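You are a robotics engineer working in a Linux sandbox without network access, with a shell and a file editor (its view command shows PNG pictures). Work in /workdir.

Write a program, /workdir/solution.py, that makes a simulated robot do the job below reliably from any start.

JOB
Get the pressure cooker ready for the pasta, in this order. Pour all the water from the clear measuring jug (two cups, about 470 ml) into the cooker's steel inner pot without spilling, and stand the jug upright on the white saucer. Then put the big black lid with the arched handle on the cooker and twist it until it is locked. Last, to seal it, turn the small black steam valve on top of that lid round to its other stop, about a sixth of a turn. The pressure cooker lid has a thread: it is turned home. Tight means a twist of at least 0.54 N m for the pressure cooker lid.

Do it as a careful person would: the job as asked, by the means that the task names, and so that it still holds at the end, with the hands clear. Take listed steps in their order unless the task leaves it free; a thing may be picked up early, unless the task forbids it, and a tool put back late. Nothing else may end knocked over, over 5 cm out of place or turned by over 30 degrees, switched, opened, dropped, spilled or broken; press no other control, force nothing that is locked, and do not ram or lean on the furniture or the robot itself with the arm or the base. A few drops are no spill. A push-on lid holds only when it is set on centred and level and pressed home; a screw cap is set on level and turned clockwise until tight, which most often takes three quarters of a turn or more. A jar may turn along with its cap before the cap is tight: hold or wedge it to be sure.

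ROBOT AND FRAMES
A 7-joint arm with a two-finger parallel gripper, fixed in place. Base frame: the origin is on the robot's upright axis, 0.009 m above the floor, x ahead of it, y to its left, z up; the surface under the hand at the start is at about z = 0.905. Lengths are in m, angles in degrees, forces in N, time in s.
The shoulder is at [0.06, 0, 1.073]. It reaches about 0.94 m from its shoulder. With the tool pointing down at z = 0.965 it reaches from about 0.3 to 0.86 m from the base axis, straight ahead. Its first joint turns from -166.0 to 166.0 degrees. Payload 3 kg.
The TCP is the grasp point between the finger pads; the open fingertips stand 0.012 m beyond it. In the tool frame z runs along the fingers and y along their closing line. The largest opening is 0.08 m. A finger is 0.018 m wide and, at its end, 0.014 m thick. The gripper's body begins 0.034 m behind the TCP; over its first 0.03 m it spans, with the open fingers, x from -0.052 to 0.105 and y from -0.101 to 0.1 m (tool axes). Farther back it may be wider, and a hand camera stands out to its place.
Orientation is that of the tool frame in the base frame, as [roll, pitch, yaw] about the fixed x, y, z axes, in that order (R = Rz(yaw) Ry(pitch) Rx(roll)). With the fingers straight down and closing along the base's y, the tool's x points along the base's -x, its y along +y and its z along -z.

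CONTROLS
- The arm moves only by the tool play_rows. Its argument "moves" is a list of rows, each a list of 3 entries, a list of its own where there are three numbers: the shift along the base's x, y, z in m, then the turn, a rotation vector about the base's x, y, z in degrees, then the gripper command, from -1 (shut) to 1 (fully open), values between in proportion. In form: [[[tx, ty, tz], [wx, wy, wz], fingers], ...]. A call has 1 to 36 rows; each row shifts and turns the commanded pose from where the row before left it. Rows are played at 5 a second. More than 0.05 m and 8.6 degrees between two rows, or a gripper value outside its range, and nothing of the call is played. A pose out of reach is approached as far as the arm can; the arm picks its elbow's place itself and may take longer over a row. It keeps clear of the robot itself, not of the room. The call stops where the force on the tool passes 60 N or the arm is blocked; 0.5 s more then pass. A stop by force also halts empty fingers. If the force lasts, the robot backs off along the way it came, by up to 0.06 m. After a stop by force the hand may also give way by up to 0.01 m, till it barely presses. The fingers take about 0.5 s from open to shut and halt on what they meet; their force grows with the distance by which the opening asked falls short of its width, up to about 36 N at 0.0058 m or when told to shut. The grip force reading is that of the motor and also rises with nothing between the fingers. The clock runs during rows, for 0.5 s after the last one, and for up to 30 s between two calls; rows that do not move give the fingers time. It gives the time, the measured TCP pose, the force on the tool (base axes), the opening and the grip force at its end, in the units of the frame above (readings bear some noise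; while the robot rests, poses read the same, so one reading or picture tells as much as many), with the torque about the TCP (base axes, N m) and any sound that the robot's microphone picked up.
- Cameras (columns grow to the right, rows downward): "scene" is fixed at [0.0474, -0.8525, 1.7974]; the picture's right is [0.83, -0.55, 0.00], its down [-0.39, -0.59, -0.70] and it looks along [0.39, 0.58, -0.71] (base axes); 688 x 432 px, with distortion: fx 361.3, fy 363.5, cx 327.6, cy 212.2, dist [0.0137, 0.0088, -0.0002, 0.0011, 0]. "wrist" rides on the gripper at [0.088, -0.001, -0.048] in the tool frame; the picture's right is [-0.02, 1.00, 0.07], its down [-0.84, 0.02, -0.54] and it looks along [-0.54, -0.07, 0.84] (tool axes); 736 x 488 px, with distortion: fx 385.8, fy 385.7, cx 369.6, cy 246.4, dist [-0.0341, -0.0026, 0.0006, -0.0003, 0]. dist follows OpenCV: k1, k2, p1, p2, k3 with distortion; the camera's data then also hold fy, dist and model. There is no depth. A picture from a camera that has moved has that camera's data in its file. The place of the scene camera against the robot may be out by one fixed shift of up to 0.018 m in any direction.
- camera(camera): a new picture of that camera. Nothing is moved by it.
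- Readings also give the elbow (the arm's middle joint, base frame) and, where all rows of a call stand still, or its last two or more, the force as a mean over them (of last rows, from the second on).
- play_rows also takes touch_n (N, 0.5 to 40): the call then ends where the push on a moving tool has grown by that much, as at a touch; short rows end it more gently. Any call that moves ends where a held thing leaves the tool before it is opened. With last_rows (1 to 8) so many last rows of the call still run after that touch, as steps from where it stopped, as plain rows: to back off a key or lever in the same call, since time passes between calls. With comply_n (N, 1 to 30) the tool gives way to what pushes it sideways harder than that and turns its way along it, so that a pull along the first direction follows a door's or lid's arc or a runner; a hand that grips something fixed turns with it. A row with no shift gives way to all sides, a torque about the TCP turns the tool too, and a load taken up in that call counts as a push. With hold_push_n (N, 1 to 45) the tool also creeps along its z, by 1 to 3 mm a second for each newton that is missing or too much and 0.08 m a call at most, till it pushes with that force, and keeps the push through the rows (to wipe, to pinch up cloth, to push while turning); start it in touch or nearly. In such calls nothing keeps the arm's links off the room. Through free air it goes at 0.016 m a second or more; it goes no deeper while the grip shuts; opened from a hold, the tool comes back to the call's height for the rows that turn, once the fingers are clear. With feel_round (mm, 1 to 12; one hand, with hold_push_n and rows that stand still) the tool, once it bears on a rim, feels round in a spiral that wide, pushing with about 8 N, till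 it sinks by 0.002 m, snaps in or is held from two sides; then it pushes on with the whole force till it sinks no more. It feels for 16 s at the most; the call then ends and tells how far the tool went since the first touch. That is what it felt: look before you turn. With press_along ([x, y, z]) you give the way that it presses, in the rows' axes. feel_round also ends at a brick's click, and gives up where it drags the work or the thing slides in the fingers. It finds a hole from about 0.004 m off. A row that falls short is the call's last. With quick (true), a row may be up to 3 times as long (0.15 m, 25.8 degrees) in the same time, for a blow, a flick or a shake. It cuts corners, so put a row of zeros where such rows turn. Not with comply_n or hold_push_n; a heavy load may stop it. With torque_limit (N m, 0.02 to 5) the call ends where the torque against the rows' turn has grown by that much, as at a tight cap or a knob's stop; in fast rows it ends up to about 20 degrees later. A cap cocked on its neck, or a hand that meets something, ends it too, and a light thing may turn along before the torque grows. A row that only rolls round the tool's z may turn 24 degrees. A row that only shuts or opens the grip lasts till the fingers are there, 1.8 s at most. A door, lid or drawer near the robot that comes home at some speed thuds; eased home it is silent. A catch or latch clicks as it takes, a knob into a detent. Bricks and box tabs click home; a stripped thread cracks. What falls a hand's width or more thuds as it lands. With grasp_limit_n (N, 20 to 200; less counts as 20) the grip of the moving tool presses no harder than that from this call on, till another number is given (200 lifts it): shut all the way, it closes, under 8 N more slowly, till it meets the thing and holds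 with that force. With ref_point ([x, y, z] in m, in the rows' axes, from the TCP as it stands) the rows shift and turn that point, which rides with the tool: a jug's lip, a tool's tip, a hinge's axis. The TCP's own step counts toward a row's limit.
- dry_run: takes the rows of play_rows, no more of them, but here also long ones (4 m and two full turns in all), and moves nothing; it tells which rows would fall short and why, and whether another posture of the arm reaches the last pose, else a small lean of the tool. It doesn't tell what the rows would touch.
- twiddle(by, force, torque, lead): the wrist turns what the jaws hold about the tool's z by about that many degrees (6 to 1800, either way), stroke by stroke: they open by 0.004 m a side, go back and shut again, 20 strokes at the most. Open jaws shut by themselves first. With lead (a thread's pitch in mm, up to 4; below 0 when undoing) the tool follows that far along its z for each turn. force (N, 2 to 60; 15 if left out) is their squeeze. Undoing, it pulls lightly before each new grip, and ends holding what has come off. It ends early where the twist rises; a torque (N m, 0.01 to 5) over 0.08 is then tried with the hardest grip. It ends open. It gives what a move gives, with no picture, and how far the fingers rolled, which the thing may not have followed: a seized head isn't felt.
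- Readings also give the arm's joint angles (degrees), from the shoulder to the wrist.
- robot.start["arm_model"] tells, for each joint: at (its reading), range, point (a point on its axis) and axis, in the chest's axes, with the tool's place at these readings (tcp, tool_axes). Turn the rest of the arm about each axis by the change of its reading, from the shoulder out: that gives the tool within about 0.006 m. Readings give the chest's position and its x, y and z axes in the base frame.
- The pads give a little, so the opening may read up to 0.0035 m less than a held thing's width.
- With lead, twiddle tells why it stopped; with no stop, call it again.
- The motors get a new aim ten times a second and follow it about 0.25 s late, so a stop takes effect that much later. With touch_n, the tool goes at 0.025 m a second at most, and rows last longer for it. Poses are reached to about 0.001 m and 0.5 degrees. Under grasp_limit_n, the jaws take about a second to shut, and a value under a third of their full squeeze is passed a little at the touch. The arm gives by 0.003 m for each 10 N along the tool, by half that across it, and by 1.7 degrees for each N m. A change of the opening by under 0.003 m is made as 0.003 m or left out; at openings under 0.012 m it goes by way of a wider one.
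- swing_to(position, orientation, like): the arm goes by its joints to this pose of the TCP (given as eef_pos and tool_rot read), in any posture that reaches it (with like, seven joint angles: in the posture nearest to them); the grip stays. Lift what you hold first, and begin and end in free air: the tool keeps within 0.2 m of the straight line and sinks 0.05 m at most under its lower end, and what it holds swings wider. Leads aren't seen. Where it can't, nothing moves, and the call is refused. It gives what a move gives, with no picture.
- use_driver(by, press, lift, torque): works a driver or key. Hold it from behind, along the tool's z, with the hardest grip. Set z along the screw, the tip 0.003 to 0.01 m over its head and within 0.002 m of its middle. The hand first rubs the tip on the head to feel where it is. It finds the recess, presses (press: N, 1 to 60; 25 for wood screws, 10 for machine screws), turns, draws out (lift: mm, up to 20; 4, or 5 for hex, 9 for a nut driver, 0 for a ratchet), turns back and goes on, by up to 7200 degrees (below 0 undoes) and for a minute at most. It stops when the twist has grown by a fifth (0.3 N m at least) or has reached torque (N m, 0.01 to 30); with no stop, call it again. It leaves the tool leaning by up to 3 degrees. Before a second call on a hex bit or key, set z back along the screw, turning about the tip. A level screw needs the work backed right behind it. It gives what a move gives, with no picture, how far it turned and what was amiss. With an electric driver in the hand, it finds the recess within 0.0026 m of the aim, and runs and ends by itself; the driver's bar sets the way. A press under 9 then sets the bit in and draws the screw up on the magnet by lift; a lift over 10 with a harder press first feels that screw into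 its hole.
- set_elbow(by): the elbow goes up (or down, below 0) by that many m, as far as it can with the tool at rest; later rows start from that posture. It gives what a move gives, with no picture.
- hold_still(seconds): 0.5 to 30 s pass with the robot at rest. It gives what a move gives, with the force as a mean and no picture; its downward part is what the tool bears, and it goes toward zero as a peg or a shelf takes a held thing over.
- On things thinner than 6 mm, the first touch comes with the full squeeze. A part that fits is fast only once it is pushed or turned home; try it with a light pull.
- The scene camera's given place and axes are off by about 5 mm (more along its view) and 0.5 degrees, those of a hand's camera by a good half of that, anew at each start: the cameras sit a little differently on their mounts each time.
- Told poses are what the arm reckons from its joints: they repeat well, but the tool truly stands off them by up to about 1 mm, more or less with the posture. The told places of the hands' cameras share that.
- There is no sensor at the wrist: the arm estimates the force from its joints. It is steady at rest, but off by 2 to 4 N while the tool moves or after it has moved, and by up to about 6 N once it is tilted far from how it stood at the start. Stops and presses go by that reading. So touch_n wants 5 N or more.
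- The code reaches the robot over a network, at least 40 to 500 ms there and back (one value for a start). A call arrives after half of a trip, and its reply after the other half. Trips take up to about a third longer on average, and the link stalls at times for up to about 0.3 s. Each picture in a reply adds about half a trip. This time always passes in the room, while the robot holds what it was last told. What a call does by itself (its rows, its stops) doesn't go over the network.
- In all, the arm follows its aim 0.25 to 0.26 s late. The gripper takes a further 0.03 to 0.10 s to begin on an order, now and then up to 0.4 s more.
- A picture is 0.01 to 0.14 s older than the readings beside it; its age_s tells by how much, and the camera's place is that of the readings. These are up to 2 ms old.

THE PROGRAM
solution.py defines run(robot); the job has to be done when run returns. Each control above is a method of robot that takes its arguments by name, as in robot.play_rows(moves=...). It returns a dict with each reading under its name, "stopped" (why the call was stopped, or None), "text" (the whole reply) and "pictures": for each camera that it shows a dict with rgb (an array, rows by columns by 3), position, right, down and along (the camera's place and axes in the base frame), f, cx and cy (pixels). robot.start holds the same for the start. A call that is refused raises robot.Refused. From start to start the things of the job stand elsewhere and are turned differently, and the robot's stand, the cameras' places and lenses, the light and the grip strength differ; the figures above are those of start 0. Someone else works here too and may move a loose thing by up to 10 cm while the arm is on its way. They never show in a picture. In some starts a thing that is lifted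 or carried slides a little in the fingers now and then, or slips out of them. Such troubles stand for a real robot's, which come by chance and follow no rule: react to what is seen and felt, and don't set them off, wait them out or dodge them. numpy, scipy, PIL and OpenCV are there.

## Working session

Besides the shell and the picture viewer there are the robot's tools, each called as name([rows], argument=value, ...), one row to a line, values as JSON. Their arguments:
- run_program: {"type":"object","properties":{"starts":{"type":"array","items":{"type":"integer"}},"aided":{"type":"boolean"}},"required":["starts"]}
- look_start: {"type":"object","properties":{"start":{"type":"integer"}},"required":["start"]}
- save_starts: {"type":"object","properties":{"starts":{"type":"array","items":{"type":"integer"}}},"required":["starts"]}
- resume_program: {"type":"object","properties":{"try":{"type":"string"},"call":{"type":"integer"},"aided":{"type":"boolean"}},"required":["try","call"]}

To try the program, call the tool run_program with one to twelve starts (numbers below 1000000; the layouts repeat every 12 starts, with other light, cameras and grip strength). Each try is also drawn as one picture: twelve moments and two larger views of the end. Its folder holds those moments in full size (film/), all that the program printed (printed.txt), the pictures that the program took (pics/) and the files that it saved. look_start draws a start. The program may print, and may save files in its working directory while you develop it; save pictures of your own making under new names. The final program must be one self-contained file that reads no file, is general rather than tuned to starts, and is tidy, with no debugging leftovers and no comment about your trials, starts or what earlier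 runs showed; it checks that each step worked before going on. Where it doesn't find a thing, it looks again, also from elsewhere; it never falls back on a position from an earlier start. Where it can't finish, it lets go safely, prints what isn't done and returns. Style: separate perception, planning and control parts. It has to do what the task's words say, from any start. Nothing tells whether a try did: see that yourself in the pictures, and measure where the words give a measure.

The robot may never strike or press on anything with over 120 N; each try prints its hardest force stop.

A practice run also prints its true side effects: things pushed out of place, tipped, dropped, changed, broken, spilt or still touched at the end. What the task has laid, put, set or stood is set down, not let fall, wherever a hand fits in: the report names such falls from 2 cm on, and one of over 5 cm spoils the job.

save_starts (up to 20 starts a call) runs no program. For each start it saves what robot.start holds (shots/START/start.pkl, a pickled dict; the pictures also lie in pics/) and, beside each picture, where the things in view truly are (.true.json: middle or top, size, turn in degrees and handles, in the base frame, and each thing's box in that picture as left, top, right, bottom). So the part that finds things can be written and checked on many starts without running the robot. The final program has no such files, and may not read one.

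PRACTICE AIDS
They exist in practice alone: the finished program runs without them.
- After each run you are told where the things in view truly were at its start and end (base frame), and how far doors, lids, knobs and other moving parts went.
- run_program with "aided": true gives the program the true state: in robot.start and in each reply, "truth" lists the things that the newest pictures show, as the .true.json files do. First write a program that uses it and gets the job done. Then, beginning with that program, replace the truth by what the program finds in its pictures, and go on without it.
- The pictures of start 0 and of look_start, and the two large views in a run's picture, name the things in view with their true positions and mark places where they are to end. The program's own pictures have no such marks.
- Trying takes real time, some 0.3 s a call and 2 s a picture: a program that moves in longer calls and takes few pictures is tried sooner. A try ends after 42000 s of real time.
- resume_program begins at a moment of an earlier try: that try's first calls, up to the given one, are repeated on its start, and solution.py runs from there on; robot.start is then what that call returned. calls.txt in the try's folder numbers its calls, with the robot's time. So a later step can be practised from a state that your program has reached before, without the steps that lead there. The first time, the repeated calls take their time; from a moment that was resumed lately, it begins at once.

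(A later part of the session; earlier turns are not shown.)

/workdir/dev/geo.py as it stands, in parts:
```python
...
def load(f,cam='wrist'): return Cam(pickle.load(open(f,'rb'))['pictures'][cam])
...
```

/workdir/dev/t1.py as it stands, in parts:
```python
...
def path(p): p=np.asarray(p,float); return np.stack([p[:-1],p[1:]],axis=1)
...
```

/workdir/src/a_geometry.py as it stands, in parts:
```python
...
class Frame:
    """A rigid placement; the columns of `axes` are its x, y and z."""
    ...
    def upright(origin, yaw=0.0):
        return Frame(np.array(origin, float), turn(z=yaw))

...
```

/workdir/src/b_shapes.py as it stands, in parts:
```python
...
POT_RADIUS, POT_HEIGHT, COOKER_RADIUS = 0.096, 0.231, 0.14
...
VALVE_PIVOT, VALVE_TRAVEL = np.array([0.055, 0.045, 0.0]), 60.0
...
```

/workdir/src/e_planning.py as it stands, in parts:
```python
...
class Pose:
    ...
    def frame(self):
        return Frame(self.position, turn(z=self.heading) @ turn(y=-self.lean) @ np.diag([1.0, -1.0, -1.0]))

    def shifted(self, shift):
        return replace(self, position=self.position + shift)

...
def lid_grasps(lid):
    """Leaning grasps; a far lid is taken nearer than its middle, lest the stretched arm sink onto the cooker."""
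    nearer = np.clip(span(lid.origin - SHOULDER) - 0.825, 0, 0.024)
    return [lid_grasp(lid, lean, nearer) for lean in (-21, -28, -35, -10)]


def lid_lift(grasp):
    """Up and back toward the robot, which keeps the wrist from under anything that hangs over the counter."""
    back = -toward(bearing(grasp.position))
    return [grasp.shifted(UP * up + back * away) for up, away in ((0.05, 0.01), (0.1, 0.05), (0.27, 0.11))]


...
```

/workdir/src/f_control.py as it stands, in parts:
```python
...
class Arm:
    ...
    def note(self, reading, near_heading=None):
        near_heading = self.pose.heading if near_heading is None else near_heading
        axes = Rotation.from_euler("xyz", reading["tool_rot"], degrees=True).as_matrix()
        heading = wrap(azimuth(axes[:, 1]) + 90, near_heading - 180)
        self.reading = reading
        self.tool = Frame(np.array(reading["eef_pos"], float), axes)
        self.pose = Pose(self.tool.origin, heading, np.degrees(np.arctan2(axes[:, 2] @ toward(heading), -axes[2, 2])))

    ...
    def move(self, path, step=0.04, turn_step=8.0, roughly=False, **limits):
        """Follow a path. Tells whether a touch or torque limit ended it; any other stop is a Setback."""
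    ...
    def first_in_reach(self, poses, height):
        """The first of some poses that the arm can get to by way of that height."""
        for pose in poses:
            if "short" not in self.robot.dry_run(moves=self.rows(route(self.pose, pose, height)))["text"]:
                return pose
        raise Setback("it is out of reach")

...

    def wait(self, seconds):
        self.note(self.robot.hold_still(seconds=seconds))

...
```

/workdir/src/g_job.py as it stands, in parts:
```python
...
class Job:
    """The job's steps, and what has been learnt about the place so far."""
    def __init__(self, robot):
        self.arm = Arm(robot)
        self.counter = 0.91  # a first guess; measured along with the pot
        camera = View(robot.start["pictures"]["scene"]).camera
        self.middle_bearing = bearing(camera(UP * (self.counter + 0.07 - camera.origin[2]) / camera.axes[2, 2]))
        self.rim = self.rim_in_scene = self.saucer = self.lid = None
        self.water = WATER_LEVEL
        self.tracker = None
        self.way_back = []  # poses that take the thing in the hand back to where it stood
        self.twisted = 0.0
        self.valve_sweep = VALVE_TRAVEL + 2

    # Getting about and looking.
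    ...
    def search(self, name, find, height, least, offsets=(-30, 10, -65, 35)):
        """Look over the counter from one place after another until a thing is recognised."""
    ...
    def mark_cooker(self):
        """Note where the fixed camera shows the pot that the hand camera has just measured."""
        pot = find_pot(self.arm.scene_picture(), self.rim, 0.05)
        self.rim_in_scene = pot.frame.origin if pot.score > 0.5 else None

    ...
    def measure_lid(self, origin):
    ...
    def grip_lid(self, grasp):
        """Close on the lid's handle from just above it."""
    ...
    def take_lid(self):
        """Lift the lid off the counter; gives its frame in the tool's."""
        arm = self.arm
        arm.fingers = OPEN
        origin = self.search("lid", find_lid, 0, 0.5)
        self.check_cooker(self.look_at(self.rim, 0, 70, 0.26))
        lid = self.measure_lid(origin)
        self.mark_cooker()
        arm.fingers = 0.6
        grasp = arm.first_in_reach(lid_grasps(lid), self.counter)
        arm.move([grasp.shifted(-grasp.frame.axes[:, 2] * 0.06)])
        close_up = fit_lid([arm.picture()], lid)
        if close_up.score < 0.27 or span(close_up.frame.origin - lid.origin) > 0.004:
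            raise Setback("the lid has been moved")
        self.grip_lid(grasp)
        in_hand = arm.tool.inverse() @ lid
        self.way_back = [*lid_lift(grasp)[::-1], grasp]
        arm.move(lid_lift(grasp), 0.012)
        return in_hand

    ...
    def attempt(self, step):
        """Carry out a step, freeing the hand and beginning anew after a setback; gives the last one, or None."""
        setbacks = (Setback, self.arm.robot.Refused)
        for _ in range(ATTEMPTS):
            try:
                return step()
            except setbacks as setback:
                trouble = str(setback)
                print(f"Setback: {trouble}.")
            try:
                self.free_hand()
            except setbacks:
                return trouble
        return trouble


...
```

```bash
cd /workdir && cat runs/017_start30/printed.txt | cut -c1-200 | sed -n '45,200p'
```

```text
31 camera scene
   find_pot [0.5178 0.1365 1.1414] yaw 0.0 score 0.90
32 70.2 pour [0.4233 0.3374 1.3121] F [0.5, -0.2, -7.8] M [0.53, 0.19, -0.01] 0.0111 58.0 [ 94 -15 -46  94  -4  94 -70] 
33 camera scene
   find_pot [0.5178 0.1366 1.1414] yaw 0.0 score 0.90
34 camera wrist
   track True [ 0.5 -0.4  0.  -0.3] 0.92
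35 74.8 pour [0.4331 0.3209 1.3417] F [-0.2, 1.3, -8.5] M [0.15, 0.11, 0.17] 0.0111 57.7 [ 97 -25 -54  99  14  86 -74] 
36 81.7 pour [0.4664 0.2582 1.3342] F [-0.2, 1.0, -6.2] M [0.16, 0.19, 0.02] 0.0111 58.1 [100 -43 -64 110  30  78 -84] 
37 88.5 pour [0.5126 0.1738 1.328 ] F [0.3, 1.4, -5.0] M [0.35, 0.19, 0.1] 0.0111 58.0 [102 -61 -75 114  43  78 -92] 
38 90.2 pour [0.5133 0.1723 1.3283] F [1.4, 0.7, -4.3] M [0.26, 0.18, 0.15] 0.0111 58.0 [102 -61 -75 114  43  78 -92] 
39 93.1 pour [0.5133 0.1724 1.3282] F [1.5, 0.8, -4.3] M [0.26, 0.18, 0.16] 0.0111 57.9 [102 -61 -75 114  43  78 -92] 
40 camera wrist
   track True [ 0.4 -0.2  0.1 -0.6] 0.96
   support 0.9677
41 100.5 pour [0.425  0.3353 1.2857] F [-1.7, -0.8, -2.5] M [0.17, -0.07, 0.03] 0.0111 58.1 [ 94 -13 -42  97 -13  95 -68] 
Done: pour the water into the pot.
42 camera wrist
   track True [ 0.4 -0.5  0.7 -0.5] 0.92
43 107.6 hover_over_saucer [ 0.3902 -0.3178  1.29  ] F [0.1, 0.0, -3.9] M [0.13, 0.25, -0.04] 0.0111 58.7 [  53  -57  -51  103  -49  111 -120] 
44 camera wrist
   track True [ 0.6 -0.1  0.2 -0.1] 0.83
   find_saucer [ 0.3871 -0.3119  0.9105] yaw 0.0 score 0.96
45 111.8 hover_over_saucer [ 0.3457 -0.2264  1.0687] F [0.3, -0.1, -3.2] M [0.15, 0.23, 0.02] 0.0111 57.7 [  38  -77  -57  148  -59   95 -105] 
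46 camera wrist
   track True [ 0.7 -0.3  0.3  0.1] 0.97
   find_saucer [ 0.3872 -0.3119  0.9106] yaw 0.0 score 0.88
47 114.6 stand_jug_on_saucer [ 0.3459 -0.2274  1.055 ] F [-0.5, 0.3, -4.1] M [0.11, 0.11, 0.09] 0.0111 57.4 [  38  -78  -58  149  -61   94 -105] 
48 118.3 stand_jug_on_saucer [ 0.3458 -0.2279  1.0351] F [0.2, 0.0, -2.3] M [0.15, 0.18, -0.04] 0.0111 57.9 [  37  -78  -61  151  -64   92 -104] {'stopped in row 14': 'the force on the tool changed by
49 119.8 let_go [ 0.3458 -0.2278  1.0351] F [0.3, 0.8, -2.1] M [-0.01, 0.17, -0.03] 0.04 0.1 [  38  -78  -61  151  -64   92 -105] 
50 122.0 let_go [ 0.3457 -0.2276  1.2048] F [0.3, 1.3, -3.8] M [-0.22, 0.18, -0.2] 0.04 0.1 [  43  -70  -44  131  -47  105 -108] 
51 125.0 travel [ 0.3683 -0.3535  1.2022] F [0.8, 0.9, -2.5] M [-0.13, 0.2, -0.04] 0.0799 0.1 [ 39 -47 -56 117 -52 100 -67] 
52 camera wrist
   find_saucer [ 0.3875 -0.312   0.9107] yaw 0.0 score 0.99
   find_jug [ 0.3879 -0.3129  0.9193] yaw -243.9 score 0.83
Done: stand the jug on the saucer.
53 129.7 travel [ 0.3635 -0.1711  1.3963] F [1.2, 0.6, -2.5] M [0.03, 0.07, -0.09] 0.0799 0.1 [ 25 -25 -35  86 -13 126  15] 
54 camera wrist
   find_lid [ 0.867  -0.0289  0.9104] yaw 0.5 score 0.42
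55 camera scene
   find_lid [ 0.8605 -0.0452  0.9103] yaw 63.9 score 0.75
56 134.6 travel [0.5032 0.1426 1.317 ] F [0.1, 0.7, -1.1] M [-0.14, -0.15, 0.09] 0.0799 0.0 [ 40  -2 -21  81   0 116   0] 
57 camera wrist
   find_pot [0.5217 0.1548 1.1414] yaw 0.0 score 0.99
58 138.1 measure_lid [ 0.6735 -0.1006  1.2108] F [-0.7, 0.3, -1.9] M [0.05, -0.13, -0.06] 0.0799 0.0 [ 25  11 -40  88  10  80 -37] 
59 camera wrist
60 141.1 measure_lid [ 0.7107 -0.0359  1.1796] F [-0.6, 0.5, -3.4] M [-0.15, -0.19, 0.07] 0.0799 0.2 [ 31  17 -40  86  10  76   9] 
61 camera wrist
   find_lid [ 0.8686 -0.0266  0.9102] yaw 63.3 score 0.68
   fit_lid [ 0.8687 -0.0267  0.9102] yaw 63.3 score 0.67
   orient_lid [ 0.8687 -0.0267  0.9102] yaw -116.7
62 camera scene
   find_pot [0.518  0.1367 1.1414] yaw 0.0 score 0.90
63 dry every row is in reach
64 145.3 take_lid [ 0.8496 -0.0169  1.0643] F [1.2, 1.0, -3.5] M [-0.18, 0.15, -0.14] 0.064 0.1 [ 27  41 -38  74  18  53  19] 
65 camera wrist
   fit_lid [ 0.8699 -0.027   0.9104] yaw -117.0 score 0.50
66 149.8 grip_lid [ 0.8691 -0.0275  1.0088] F [0.6, -0.1, -4.0] M [-0.03, -0.01, -0.01] 0.064 0.2 [ 23  48 -35  70  20  50  17] 
67 151.2 grip_lid [ 0.8687 -0.0272  1.009 ] F [2.8, 2.7, -3.0] M [-0.26, 0.44, -0.35] 0.0324 58.1 [ 23  48 -35  70  20  50  17] 
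68 157.5 take_lid [ 0.7593 -0.0243  1.2774] F [-0.3, 0.2, -11.8] M [0.0, -0.16, -0.04] 0.0324 58.2 [ 34  21 -44  73   7  72  20] 
69 161.8 lower_lid [0.5223 0.1546 1.2711] F [-0.4, -1.5, -11.5] M [0.26, -0.13, -0.01] 0.0324 58.0 [ 55 -24 -24 115 -28  76  62] 
70 camera scene
   find_pot [0.5501 0.2144 1.1413] yaw 0.0 score 0.28
71 168.4 lower_lid [0.5226 0.1543 1.2311] F [2.4, -0.1, -10.8] M [0.02, -0.59, -0.09] 0.0324 57.9 [ 55 -25 -26 122 -30  71  65] {'stopped in row 26': 'the force on the tool changed by as much as was a
72 170.7 let_go [0.5226 0.1542 1.2311] F [0.0, 0.1, -4.1] M [-0.1, -0.01, -0.04] 0.0643 0.0 [ 55 -25 -26 122 -30  70  65] 
73 172.4 let_go [0.522  0.1546 1.2605] F [-0.8, -0.7, -3.9] M [-0.06, -0.05, -0.13] 0.0643 0.0 [ 55 -24 -24 117 -28  75  63] 
74 174.3 inspect_lid [0.5215 0.1551 1.3437] F [0.5, 0.6, -3.1] M [-0.11, 0.14, 0.0] 0.0643 0.0 [ 56 -10 -32  87  -5 101  49] 
75 camera wrist
   find_lid [0.5222 0.1544 1.1328] yaw 63.2 score 0.76
Done: put the lid on.
76 176.8 lock_lid [0.5216 0.1541 1.2699] F [-0.3, -0.1, -2.0] M [0.13, 0.02, 0.01] 0.0643 0.1 [ 57 -15 -33 103  -8  90  52] 
77 179.6 grip_lid [0.5229 0.1537 1.2313] F [-0.6, 0.0, -1.8] M [0.01, -0.11, 0.09] 0.0643 0.1 [ 56 -16 -32 109  -9  84  52] 
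78 181.6 grip_lid [0.5229 0.1537 1.2314] F [-2.1, 0.2, -2.1] M [0.29, -0.91, 0.12] 0.0321 58.7 [ 56 -16 -32 110  -9  84  52] 
79 188.7 lock_lid [0.5224 0.1533 1.2308] F [2.5, -1.2, 0.7] M [-0.14, 1.51, 0.21] 0.0321 57.8 [ 52 -16 -29 110  -8  84  87] {'stopped in row 31': 'the torque grew by the amount asked; the commanded po
80 190.1 let_go [0.5224 0.1533 1.2309] F [0.8, 0.0, -2.8] M [-0.04, 0.13, -0.11] 0.064 0.2 [ 52 -16 -29 110  -8  84  87] 
81 192.0 let_go [0.5225 0.1532 1.3102] F [1.6, 0.5, -2.9] M [-0.03, 0.11, -0.15] 0.064 0.1 [ 52 -12 -28  95  -6  96  86] 
Done: twist the lid tight.
82 195.7 inspect_valve [0.497  0.1247 1.2935] F [-0.3, 1.6, -2.4] M [-0.04, -0.01, -0.02] 0.0 42.2 [ 61 -28 -34 111 -16  86   3] 
83 camera wrist
   fit_lid [0.5222 0.1551 1.1324] yaw -153.3 score 0.61
   find_valve [0.4932 0.0896 1.1324] yaw -153.3 score 0.67 ; -2.102
84 198.0 turn_valve [0.4997 0.124  1.243 ] F [0.5, 0.3, -2.8] M [0.02, 0.08, 0.04] 0.0 41.4 [ 60 -30 -34 119 -17  78   9] 
85 201.1 turn_valve [0.5001 0.1245 1.2099] F [-0.5, 0.5, -4.4] M [0.06, -0.06, 0.06] 0.0 42.4 [ 59 -30 -35 124 -18  74   9] 
86 208.6 turn_valve [0.464  0.1096 1.2108] F [-0.2, 1.2, -2.5] M [-0.07, 0.02, 0.02] 0.0 42.6 [ 74 -43 -45 125 -23  84 -50] 
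87 210.7 turn_valve [0.4681 0.1154 1.2103] F [-0.1, 1.0, -3.6] M [-0.12, 0.0, 0.03] 0.0 42.0 [ 71 -41 -43 125 -21  81 -40] 
88 213.7 inspect_valve [0.4965 0.126  1.2917] F [-0.1, -0.2, -1.9] M [0.04, 0.02, -0.05] 0.0 42.5 [ 61 -29 -34 111 -16  85   4] 
89 camera wrist
   fit_lid [0.5222 0.1549 1.1323] yaw -153.4 score 0.61
   find_valve [0.493  0.0895 1.1322] yaw -153.4 score 0.78 ; 49.1374
90 217.3 turn_valve [0.4702 0.1163 1.2424] F [0.1, 0.9, -1.2] M [0.02, -0.03, 0.18] 0.0 42.0 [ 70 -39 -41 121 -20  84 -37] 
91 220.4 turn_valve [0.4702 0.1163 1.2108] F [0.5, -0.1, -2.2] M [0.02, -0.06, 0.11] 0.0 42.1 [ 70 -40 -43 126 -21  80 -36] 
92 224.0 turn_valve [0.4612 0.1043 1.2101] F [-1.0, 1.1, -2.9] M [-0.03, 0.04, 0.04] 0.0 42.1 [ 76 -45 -46 125 -24  86 -58] {'heard': 'click'}
93 226.1 turn_valve [0.4651 0.1117 1.2097] F [-1.0, 0.2, -2.7] M [0.0, -0.11, -0.02] 0.0 42.0 [ 73 -42 -45 125 -22  83 -47] 
94 229.4 inspect_valve [0.4972 0.1255 1.2927] F [-0.9, 0.6, -2.5] M [-0.21, -0.05, 0.08] 0.0 42.5 [ 61 -28 -34 111 -16  85   3] 
95 camera wrist
   fit_lid [0.522  0.1551 1.1323] yaw -153.2 score 0.66
   find_valve [0.493  0.0895 1.1323] yaw -153.2 score 0.61 ; 60.3506
Done: turn the steam valve.
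96 231.9 withdraw [0.4197 0.1031 1.3332] F [0.9, -0.1, -2.5] M [0.08, 0.07, -0.17] 0.0 42.6 [ 58 -40 -26 114 -17  95   7] 
Done: take the hand away.
                                                                                                                                                                                                        
```

```bash
cd /workdir && cat dev/trace.py; cat src/a_geometry.py; python3 -c "
import pickle,glob
f=sorted(glob.glob('shots/*/start.pkl'))[0]
d=pickle.load(open(f,'rb'))
print(f,d.keys()); print(d['arm_model'])
"
```

```text
# ---- development tracing (not part of the final program)
import sys as _sys, pickle as _pickle, traceback as _tb
np.set_printoptions(precision=4, suppress=True, linewidth=200)
_depth = [0]
def _fmt(r):
    if isinstance(r, Sighting): return f"{r.frame.origin} yaw {r.frame.yaw:.1f} score {r.score:.2f}" + (f" water {r.water:.4f}" if r.water else "")
    if isinstance(r, Frame): return f"{r.origin} yaw {r.yaw:.1f}"
    if isinstance(r, tuple): return " ; ".join(_fmt(x) for x in r)
    return str(np.round(r, 4))
def _wrap(name):
    f = globals()[name]
    def g(*a, **k):
        _depth[0] += 1
        try: r = f(*a, **k)
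        finally: _depth[0] -= 1
        if not _depth[0]: print("  ", name, _fmt(r))
        return r
    globals()[name] = g
for _n in "find_pot calibrate_on_pot find_saucer find_jug orient_jug fit_jug find_lid fit_lid orient_lid find_valve support".split(): _wrap(_n)
_upd = JugTracker.update
def _update(self, view, tool):
    r = _upd(self, view, tool); print("   track", r, (self.slip * [1, 1, 1000, 1000]).round(1), round(self.likeness, 2)); return r
JugTracker.update = _update
class _Robot:
    def __init__(s, r): s.r = r; s.start = r.start; s.Refused = r.Refused; s.n = 0
    def __getattr__(s, name):
        def call(**k):
            o = getattr(s.r, name)(**k); s.n += 1
            who = [f.name for f in _tb.extract_stack() if f.name in Job.__dict__][-1:]
            if name == 'camera': print(s.n, 'camera', k['camera'])
            elif name == 'dry_run': print(s.n, 'dry', o['text'][:150].replace('\n', ' '))
            else: print(s.n, o['time'], *who, np.round(o['eef_pos'], 4), 'F', o['force'], 'M', o['moment'], o['grip_width'], o['grip_force'], np.round(o['joint angles']).astype(int), {a[:18]: str(b)[:60] for a, b in o.items() if a.startswith(('stopped in', 'out of', 'heard', 'the tool went'))} or '')
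            return o
        return call
_run = run
def run(robot):
    try: (globals().get('_test') or _run)(_Robot(robot))
    except Exception: print(_tb.format_exc())
    finally: print(' ' * 4000)
"""Pour the jug into the pressure cooker, stand it on the saucer, lock the lid on and turn the valve.

Lengths are in m, angles in degrees and forces in N, in the robot's base frame unless stated.
The parts, in order: geometry, shapes, perception, planning, control, and the job's steps.
"""
from dataclasses import dataclass, replace

import cv2
import numpy as np
from scipy.optimize import least_squares
from scipy.spatial.transform import Rotation

# ------------------------------------------------------------------------------------ geometry

UP = np.array([0.0, 0.0, 1.0])
SHOULDER = np.array([0.06, 0.0, 1.073])


def toward(angle):
    """Level unit vector(s) at the given azimuth(s)."""
    angle = np.radians(angle)
    return np.stack([np.cos(angle), np.sin(angle), np.zeros_like(angle)], axis=-1)


def azimuth(vector):
    return np.degrees(np.arctan2(vector[1], vector[0]))


def bearing(point):
    """Azimuth of a point as seen from the shoulder."""
    return azimuth(point - SHOULDER)


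def span(vector):
    """Length of a vector's level part."""
    return np.hypot(vector[..., 0], vector[..., 1])


def wrap(angle, lowest=-180.0, period=360.0):
    return (angle - lowest) % period + lowest


def at_height(point, z):
    return np.array([point[0], point[1], z])


def unit(vector):
    return vector / (np.linalg.norm(vector, axis=-1, keepdims=True) + 1e-12)


def turn(x=0.0, y=0.0, z=0.0):
    """Matrix of a rotation vector."""
    return cv2.Rodrigues(np.radians([x, y, z]))[0]


@dataclass(frozen=True)
class Frame:
    """A rigid placement; the columns of `axes` are its x, y and z."""
    origin: np.ndarray
    axes: np.ndarray

    @staticmethod
    def upright(origin, yaw=0.0):
        return Frame(np.array(origin, float), turn(z=yaw))

    @property
    def yaw(self):
        return azimuth(self.axes[:, 1]) - 90

    def __call__(self, points):
        return np.asarray(points) @ self.axes.T + self.origin

    def __matmul__(self, other):
        return Frame(self(other.origin), self.axes @ other.axes)

    def inverse(self):
        return Frame(-self.origin @ self.axes, self.axes.T)


shots/0/start.pkl dict_keys(['stopped', 'text', 'time', 'eef_pos', 'tool_rot', 'force', 'moment', 'grip_width', 'grip_force', 'joint angles', 'elbow', 'chest position', 'chest axes', 'pictures', 'arm_model'])
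{'at': [-56.85, -13.59, -3.0, 87.51, -0.74, 106.04, -59.97], 'range': [[-164.0, 164.0], [-99.0, 99.0], [-164.0, 164.0], [6.0, 174.0], [-164.0, 164.0], [-33.0, 179.0], [-209.0, 119.0]], 'point': [[0.06, 0.0, 0.0], [0.06, 0.0, 0.0], [0.0194, 0.0622, 0.3072], [0.0596, -0.0072, 0.3265], [0.2319, -0.3075, 0.5121], [0.2319, -0.3075, 0.5121], [0.276, -0.3837, 0.4051]], 'axis': [[0.0, 0.0, 1.0], [0.8373, 0.5468, 0.0], [-0.1285, 0.1967, 0.972], [0.8639, 0.5035, 0.0123], [0.4809, -0.832, 0.2768], [0.8658, 0.5004, -0.0001], [0.0001, -0.0004, -1.0]], 'slides': [False, False, False, False, False, False, False], 'tcp': [0.276, -0.3837, 0.3051], 'tool_axes': [[-1.0, 0.0, -0.0001], [0.0, 1.0, -0.0004], [0.0001, -0.0004, -1.0]]}
```

```bash
cd /workdir && cat > dev/x1.py <<'EOF'

def _job(robot, rim, mount, heading):
    robot.start = dict(robot.start)
    robot.start['pictures'] = {**robot.camera(camera='wrist')['pictures'], **robot.camera(camera='scene')['pictures']}
    job = Job(robot); job.arm.note(robot.start, heading)
    job.rim = np.array(rim); job.arm.mount = np.array(mount); job.counter = job.rim[2] - POT_HEIGHT
    return job
EOF
cp dev/x1.py dev/prelude.py
cat dev/prelude.py - > dev/x1.py <<'EOF'
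def _test(robot):
    job = _job(robot, [0.5898, -0.1527, 1.1359], [-0.0006, 0.002, -0.0015, 0.0874, 0.1061, -0.0478], 165)
    arm = job.arm
    print(arm.reading['elbow'])
    o = robot.set_elbow(by=0.3); print(o['text']); arm.note(o)
    lid = Frame.upright([0.7653, -0.5025, 0.9049], -152.4)
    lid = job.measure_lid(lid.origin)
    print(arm.reading['elbow'])
    o = robot.set_elbow(by=0.3); print(o['text']); arm.note(o)
    arm.fingers = 0.6
    grasp = arm.first_in_reach(lid_grasps(lid), job.counter)
    arm.move([grasp.shifted(-grasp.frame.axes[:, 2] * 0.06)])
    print(arm.reading['elbow'])
    o = robot.set_elbow(by=0.3); print(o['text']); arm.note(o)
    job.grip_lid(grasp)
    print(arm.reading['elbow'])
    arm.move(lid_lift(grasp), 0.012)
    print(arm.reading['elbow'])
EOF
dev/build dev/x1.py
```

```text
1185 solution.py
```

resume_program(try="017_start24", call=55)

```text
start 24: the program ran to its end; ended at 153 s after 14 calls; force stops 0; side effects: cooker lid is still touched; picture: runs/018_start24/film.png
truly, at the start (base frame, m): measuring jug middle [0.216, -0.258, 0.977], turned 92.0 degrees; inner pot middle [0.59, -0.153, 1.06], turned -83.0 degrees; saucer middle [0.157, -0.474, 0.915], turned -128.0 degrees; pressure cooker middle [0.586, -0.153, 1.02], turned -83.0 degrees; steam valve middle [0.736, -0.564, 0.975], turned to 0.0 degrees (shut 0.0, open 60.0); minus key middle [0.467, -0.127, 1.07], slid to -0.0 (shut 0.0, open 0.002); pressure key middle [0.466, -0.134, 1.035], slid to -0.0 (shut 0.0, open 0.002); plus key middle [0.477, -0.206, 1.07], slid to -0.0 (shut 0.0, open 0.002); saute key middle [0.466, -0.167, 1.035], slid to -0.0 (shut 0.0, open 0.002)
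truly, at the end (base frame, m): measuring jug middle [0.16, -0.455, 0.989], turned 82.0 degrees; inner pot middle [0.59, -0.153, 1.06], turned -83.0 degrees; saucer middle [0.157, -0.475, 0.915], turned -129.0 degrees; pressure cooker middle [0.586, -0.153, 1.02], turned -83.0 degrees; steam valve middle [0.644, -0.498, 1.227], turned to 0.0 degrees (shut 0.0, open 60.0); pressure cooker lid middle [0.673, -0.436, 1.214], turned -152.0 degrees; plus key middle [0.477, -0.206, 1.07], slid to -0.0 (shut 0.0, open 0.002); bag of flour middle [0.946, -0.463, 1.49], turned 97.0 degrees; red measuring cup middle [0.502, -0.476, 0.935], turned 170.0 degrees; warm key middle [0.474, -0.2, 1.035], slid to -0.0 (shut 0.0, open 0.002); saute key middle [0.466, -0.167, 1.035], slid to -0.0 (shut 0.0, open 0.002); start key middle [0.469, -0.186, 1.009], slid to -0.0 (shut 0.0, open 0.002); minus key middle [0.467, -0.127, 1.07], slid to -0.0 (shut 0.0, open 0.002); water bottle cap middle [0.463, -0.734, 1.105], turned -133.0 degrees; tumbler lid middle [0.6, -0.773, 1.082], turned 178.0 degrees; pressure key middle [0.466, -0.134, 1.035], slid to -0.0 (shut 0.0, open 0.002)
truly, parts that move: steam valve turns from 0 (shut) to 60 (open) degrees: 0 at the start, 0 to 0 on the way, 0 at the end; minus key slides from 0 (shut) to 2 (open) mm: -0 at the start, -0 to -0 on the way, -0 at the end; pressure key slides from 0 (shut) to 2 (open) mm: -0 at the start, -0 to -0 on the way, -0 at the end; plus key slides from 0 (shut) to 2 (open) mm: -0 at the start, -0 to -0 on the way, -0 at the end; saute key slides from 0 (shut) to 2 (open) mm: -0 at the start, -0 to -0 on the way, -0 at the end; warm key slides from 0 (shut) to 2 (open) mm: -0 at the start, -0 to -0 on the way, -0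 at the end; stop key slides from 0 (shut) to 2 (open) mm: -0 at the start, -0 to -0 on the way, -0 at the end; start key slides from 0 (shut) to 2 (open) mm: -0 at the start, -0 to -0 on the way, -0 at the end
```

```bash
cd /workdir && dev/last 1 260
```

```text
== /workdir/runs/018_start24
1 camera wrist
2 camera scene
[0.3071, 0.0431, 1.2829]
3 130.9 [ 0.5642 -0.1582  1.3031] F [-1.0, 0.3, -1.8] M [-0.04, 0.07, 0.0] 0.08 0.1 [  9  17 -34  62   8 123  -7] {'out of reach, appr': 'row 1'}
time: 130.9
eef_pos: [0.5642, -0.1582, 1.3031]
tool_rot: [179.8, -19.2, 163.8]
force: [-1.0, 0.3, -1.8]
moment: [-0.04, 0.07, 0.0]
grip_width: 0.08
grip_force: 0.1
joint angles: [8.6, 16.8, -34.5, 61.9, 7.5, 123.1, -7.1]
elbow: [0.2221, -0.023, 1.356]
out of reach, approached as far as the arm can: row 1
chest position: [0.0001, 0.0001, 1.073]
chest axes: [[1.0, 0.0, 0.0], [0.0, 1.0, 0.0], [0.0, 0.0, 1.0]]
4 133.6 measure_lid [ 0.555  -0.4365  1.2051] F [0.8, 0.2, -1.5] M [-0.01, 0.25, -0.05] 0.08 0.0 [-12  20 -38  78  15  82 -39] 
5 camera wrist
6 136.3 measure_lid [ 0.6222 -0.3999  1.1746] F [-0.3, 0.1, -2.2] M [-0.01, -0.04, 0.04] 0.08 0.1 [ -5  27 -41  74  16  80   7] 
7 camera wrist
   find_lid [ 0.7652 -0.5025  0.905 ] yaw 27.7 score 0.72
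   fit_lid [ 0.7653 -0.5024  0.9051] yaw 27.7 score 0.72
   orient_lid [ 0.7653 -0.5024  0.9051] yaw -152.3
[0.2519, -0.0712, 1.3277]
8 138.4 [ 0.6222 -0.4     1.1747] F [-0.7, 0.2, 0.4] M [0.08, 0.03, -0.08] 0.08 0.0 [-14  24 -27  75  10  79  10] {'out of reach, appr': 'row 1'}
time: 138.4
eef_pos: [0.6222, -0.4, 1.1747]
tool_rot: [-179.9, 5.0, 129.2]
force: [-0.7, 0.2, 0.4]
moment: [0.08, 0.03, -0.08]
grip_width: 0.08
grip_force: 0.0
joint angles: [-14.4, 23.8, -27.4, 74.6, 9.8, 79.2, 10.0]
elbow: [0.239, -0.0851, 1.3319]
out of reach, approached as far as the arm can: row 1
chest position: [0.0001, 0.0001, 1.073]
chest axes: [[1.0, 0.0, 0.0], [0.0, 1.0, 0.0], [0.0, 0.0, 1.0]]
9 dry every row is in reach
10 140.8 [ 0.7439 -0.4619  1.0589] F [1.5, 0.2, -1.0] M [0.09, 0.1, -0.14] 0.064 0.1 [-17  49 -28  57  12  59  25] 
[0.3232, -0.119, 1.226]
11 142.2 [ 0.7443 -0.462   1.0597] F [-0.8, 2.6, -0.1] M [-0.11, -0.04, -0.01] 0.064 0.0 [-27  46  -9  57  -4  59  32] {'out of reach, appr': 'row 1'}
time: 142.2
eef_pos: [0.7443, -0.462, 1.0597]
tool_rot: [180.0, 20.8, 117.9]
force: [-0.8, 2.6, -0.1]
moment: [-0.11, -0.04, -0.01]
grip_width: 0.064
grip_force: 0.0
joint angles: [-27.0, 46.4, -9.0, 56.9, -4.3, 58.9, 31.6]
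elbow: [0.3079, -0.1408, 1.232]
out of reach, approached as far as the arm can: row 1
chest position: [0.0001, 0.0001, 1.073]
chest axes: [[1.0, 0.0, 0.0], [0.0, 1.0, 0.0], [0.0, 0.0, 1.0]]
12 145.9 grip_lid [ 0.7555 -0.4813  1.0081] F [-1.7, -0.8, -0.3] M [0.12, -0.1, 0.02] 0.064 0.0 [-28  54  -9  52  -4  56  31] 
13 147.2 grip_lid [ 0.7546 -0.4822  1.008 ] F [-1.6, -0.6, 6.7] M [-0.23, -0.54, 0.25] 0.032 49.7 [-28  54  -9  51  -4  56  32] 
[0.3211, -0.1551, 1.1921]
14 153.4 [ 0.6635 -0.4182  1.2668] F [-0.1, 1.1, -11.3] M [0.04, 0.1, -0.13] 0.032 50.5 [-25  26 -11  61  -5  76  29] 
[0.2441, -0.102, 1.323]
```

View /workdir/runs/017_start30/film.png

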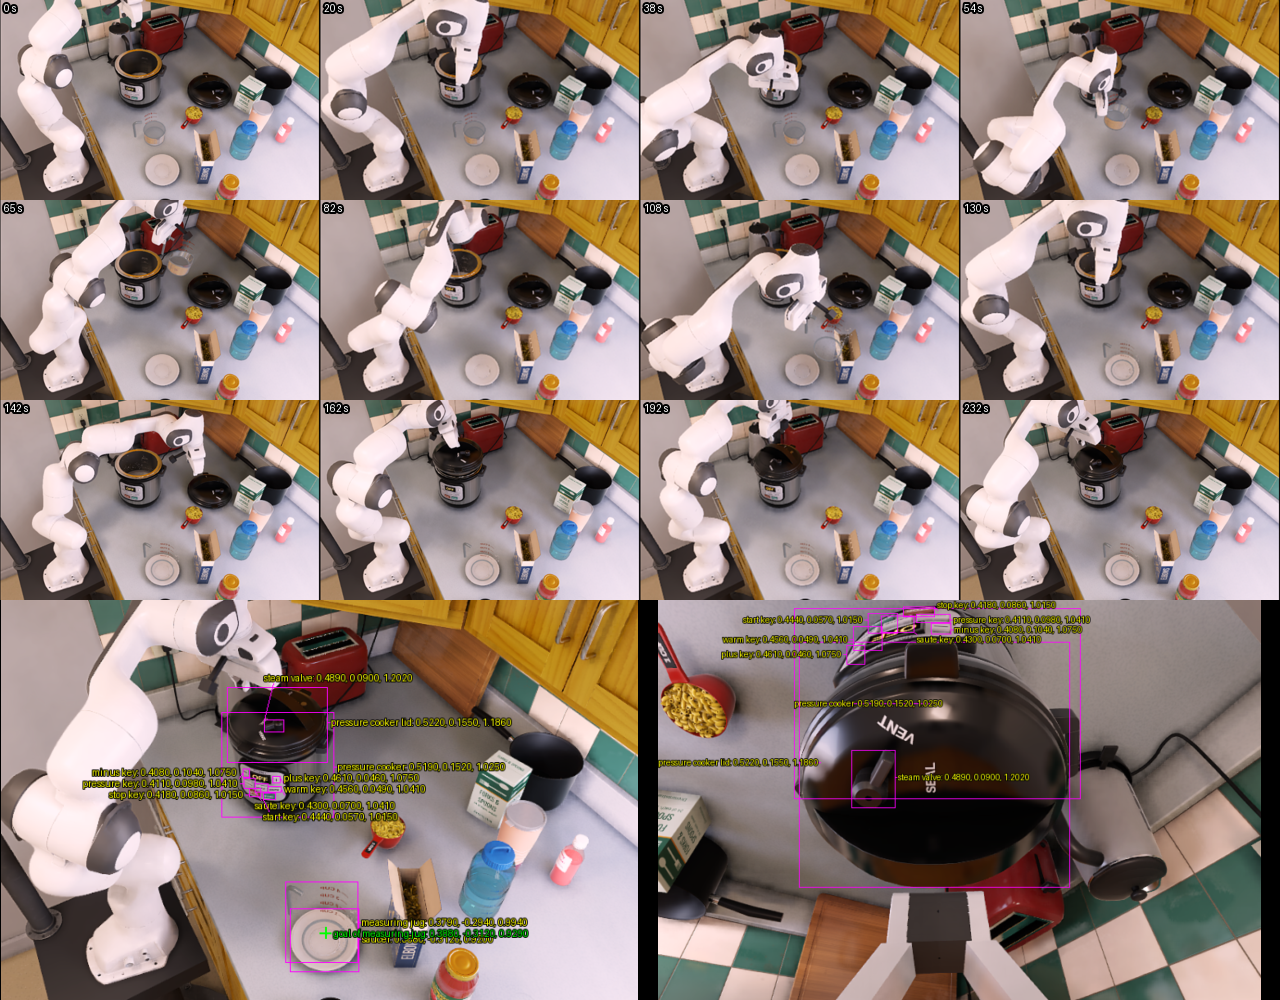

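```bash
cd /workdir && python3 - <<'EOF'
import re
p='src/f_control.py'; s=open(p).read()
s=s.replace('''    def wait(self, seconds):''','''    def raise_elbow(self):
        """The elbow drifts sideways and down as the wrist turns, which would bring the forearm down on things."""
        self.note(self.robot.set_elbow(by=0.3))

    def wait(self, seconds):''')
open(p,'w').write(s)
p='src/g_job.py'; s=open(p).read()
s=s.replace('''        self.twisted = 0.0
        self.valve_sweep = VALVE_TRAVEL + 2
''','')
s=s.replace('''        lid = self.measure_lid(origin)
        self.mark_cooker()
''','''        arm.raise_elbow()
        lid = self.measure_lid(origin)
        arm.raise_elbow()
        self.mark_cooker()
''')
s=s.replace('''* 0.06)])
        close_up = fit_lid''','''* 0.06)])
        arm.raise_elbow()
        close_up = fit_lid''')
s=s.replace('''            try:
                return step()''','''            try:
                self.arm.raise_elbow()
                return step()''')
open(p,'w').write(s)
EOF
cat > dev/summ <<'EOF'
#!/usr/bin/env python3
import sys,glob,re,os
pref=sys.argv[1]
for d in sorted(glob.glob(f'/workdir/runs/{pref}*'), key=lambda x:int(x.split('start')[-1])):
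    out=[]; grip=None
    for l in open(d+'/printed.txt'):
        l=l.strip()
        m=re.match(r'(\w+) \[.*score ([\d.-]+)(.*)',l)
        if m:
            n=m.group(1).replace('find_','').replace('calibrate_on_pot','cal').replace('orient_','o').replace('fit_','f')
            if n=='valve': out.append(f"valve{m.group(2)[1:]}@{float(m.group(3).split(';')[1]):.0f}")
            else: out.append(n[:4]+m.group(2).replace('0.','.').replace('1.00','1'))
        elif l.startswith('track'):
            t=re.sub(r'\s+',' ',l); last_track=t
            if 'False' in l: out.append('TRACKFAIL')
        elif l.startswith('support'): out.append('sup'+l.split()[1][:4]+' '+last_track[11:])
        elif l.startswith(('Setback','Gave','Traceback')) or 'Error' in l: out.append('\n  !!'+l[:150]+'\n')
        elif l.startswith('Done'): out.append('|')
        else:
            m=re.match(r'(\d+) [\d.]+ (\w+) .* M (\[.*?\]) ([\d.]+) ([\d.]+) \[.*?\] ?(.*)',l)
            if m:
                if m.group(2)=='take_jug' and float(m.group(5))>10 and grip is None: grip=m.group(5)
                x=m.group(6)
                if 'heard' in x: out.append(f"<{m.group(1)}:{re.search(r'heard.: .([^}]*).',x).group(1)[:-1]}>")
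                if 'torque' in x: out.append('<tq>')
                if 'the tool went' in x: out.append('<FEEL>')
    print(os.path.basename(d),'grip',grip,' '.join(out))
EOF
chmod +x dev/summ; dev/summ 017_start30; dev/build
```

```text
017_start30 grip 57.7 pot.97 pot1 cal.99 | sauc1 | jug.82 jug.76 ojug.76 fjug.62 fjug.63 pot.94 pot.90 pot.90 sup0.96 [ 0.4 -0.2 0.1 -0.6] 0.96 | sauc.96 sauc.88 sauc.99 jug.83 | lid.42 lid.75 pot.99 lid.68 flid.67 pot.90 flid.50 pot.28 lid.76 | <tq> | flid.61 valve.67@-2 flid.61 valve.78@49 <92:click> flid.66 valve.61@60 | |
1166 solution.py
```

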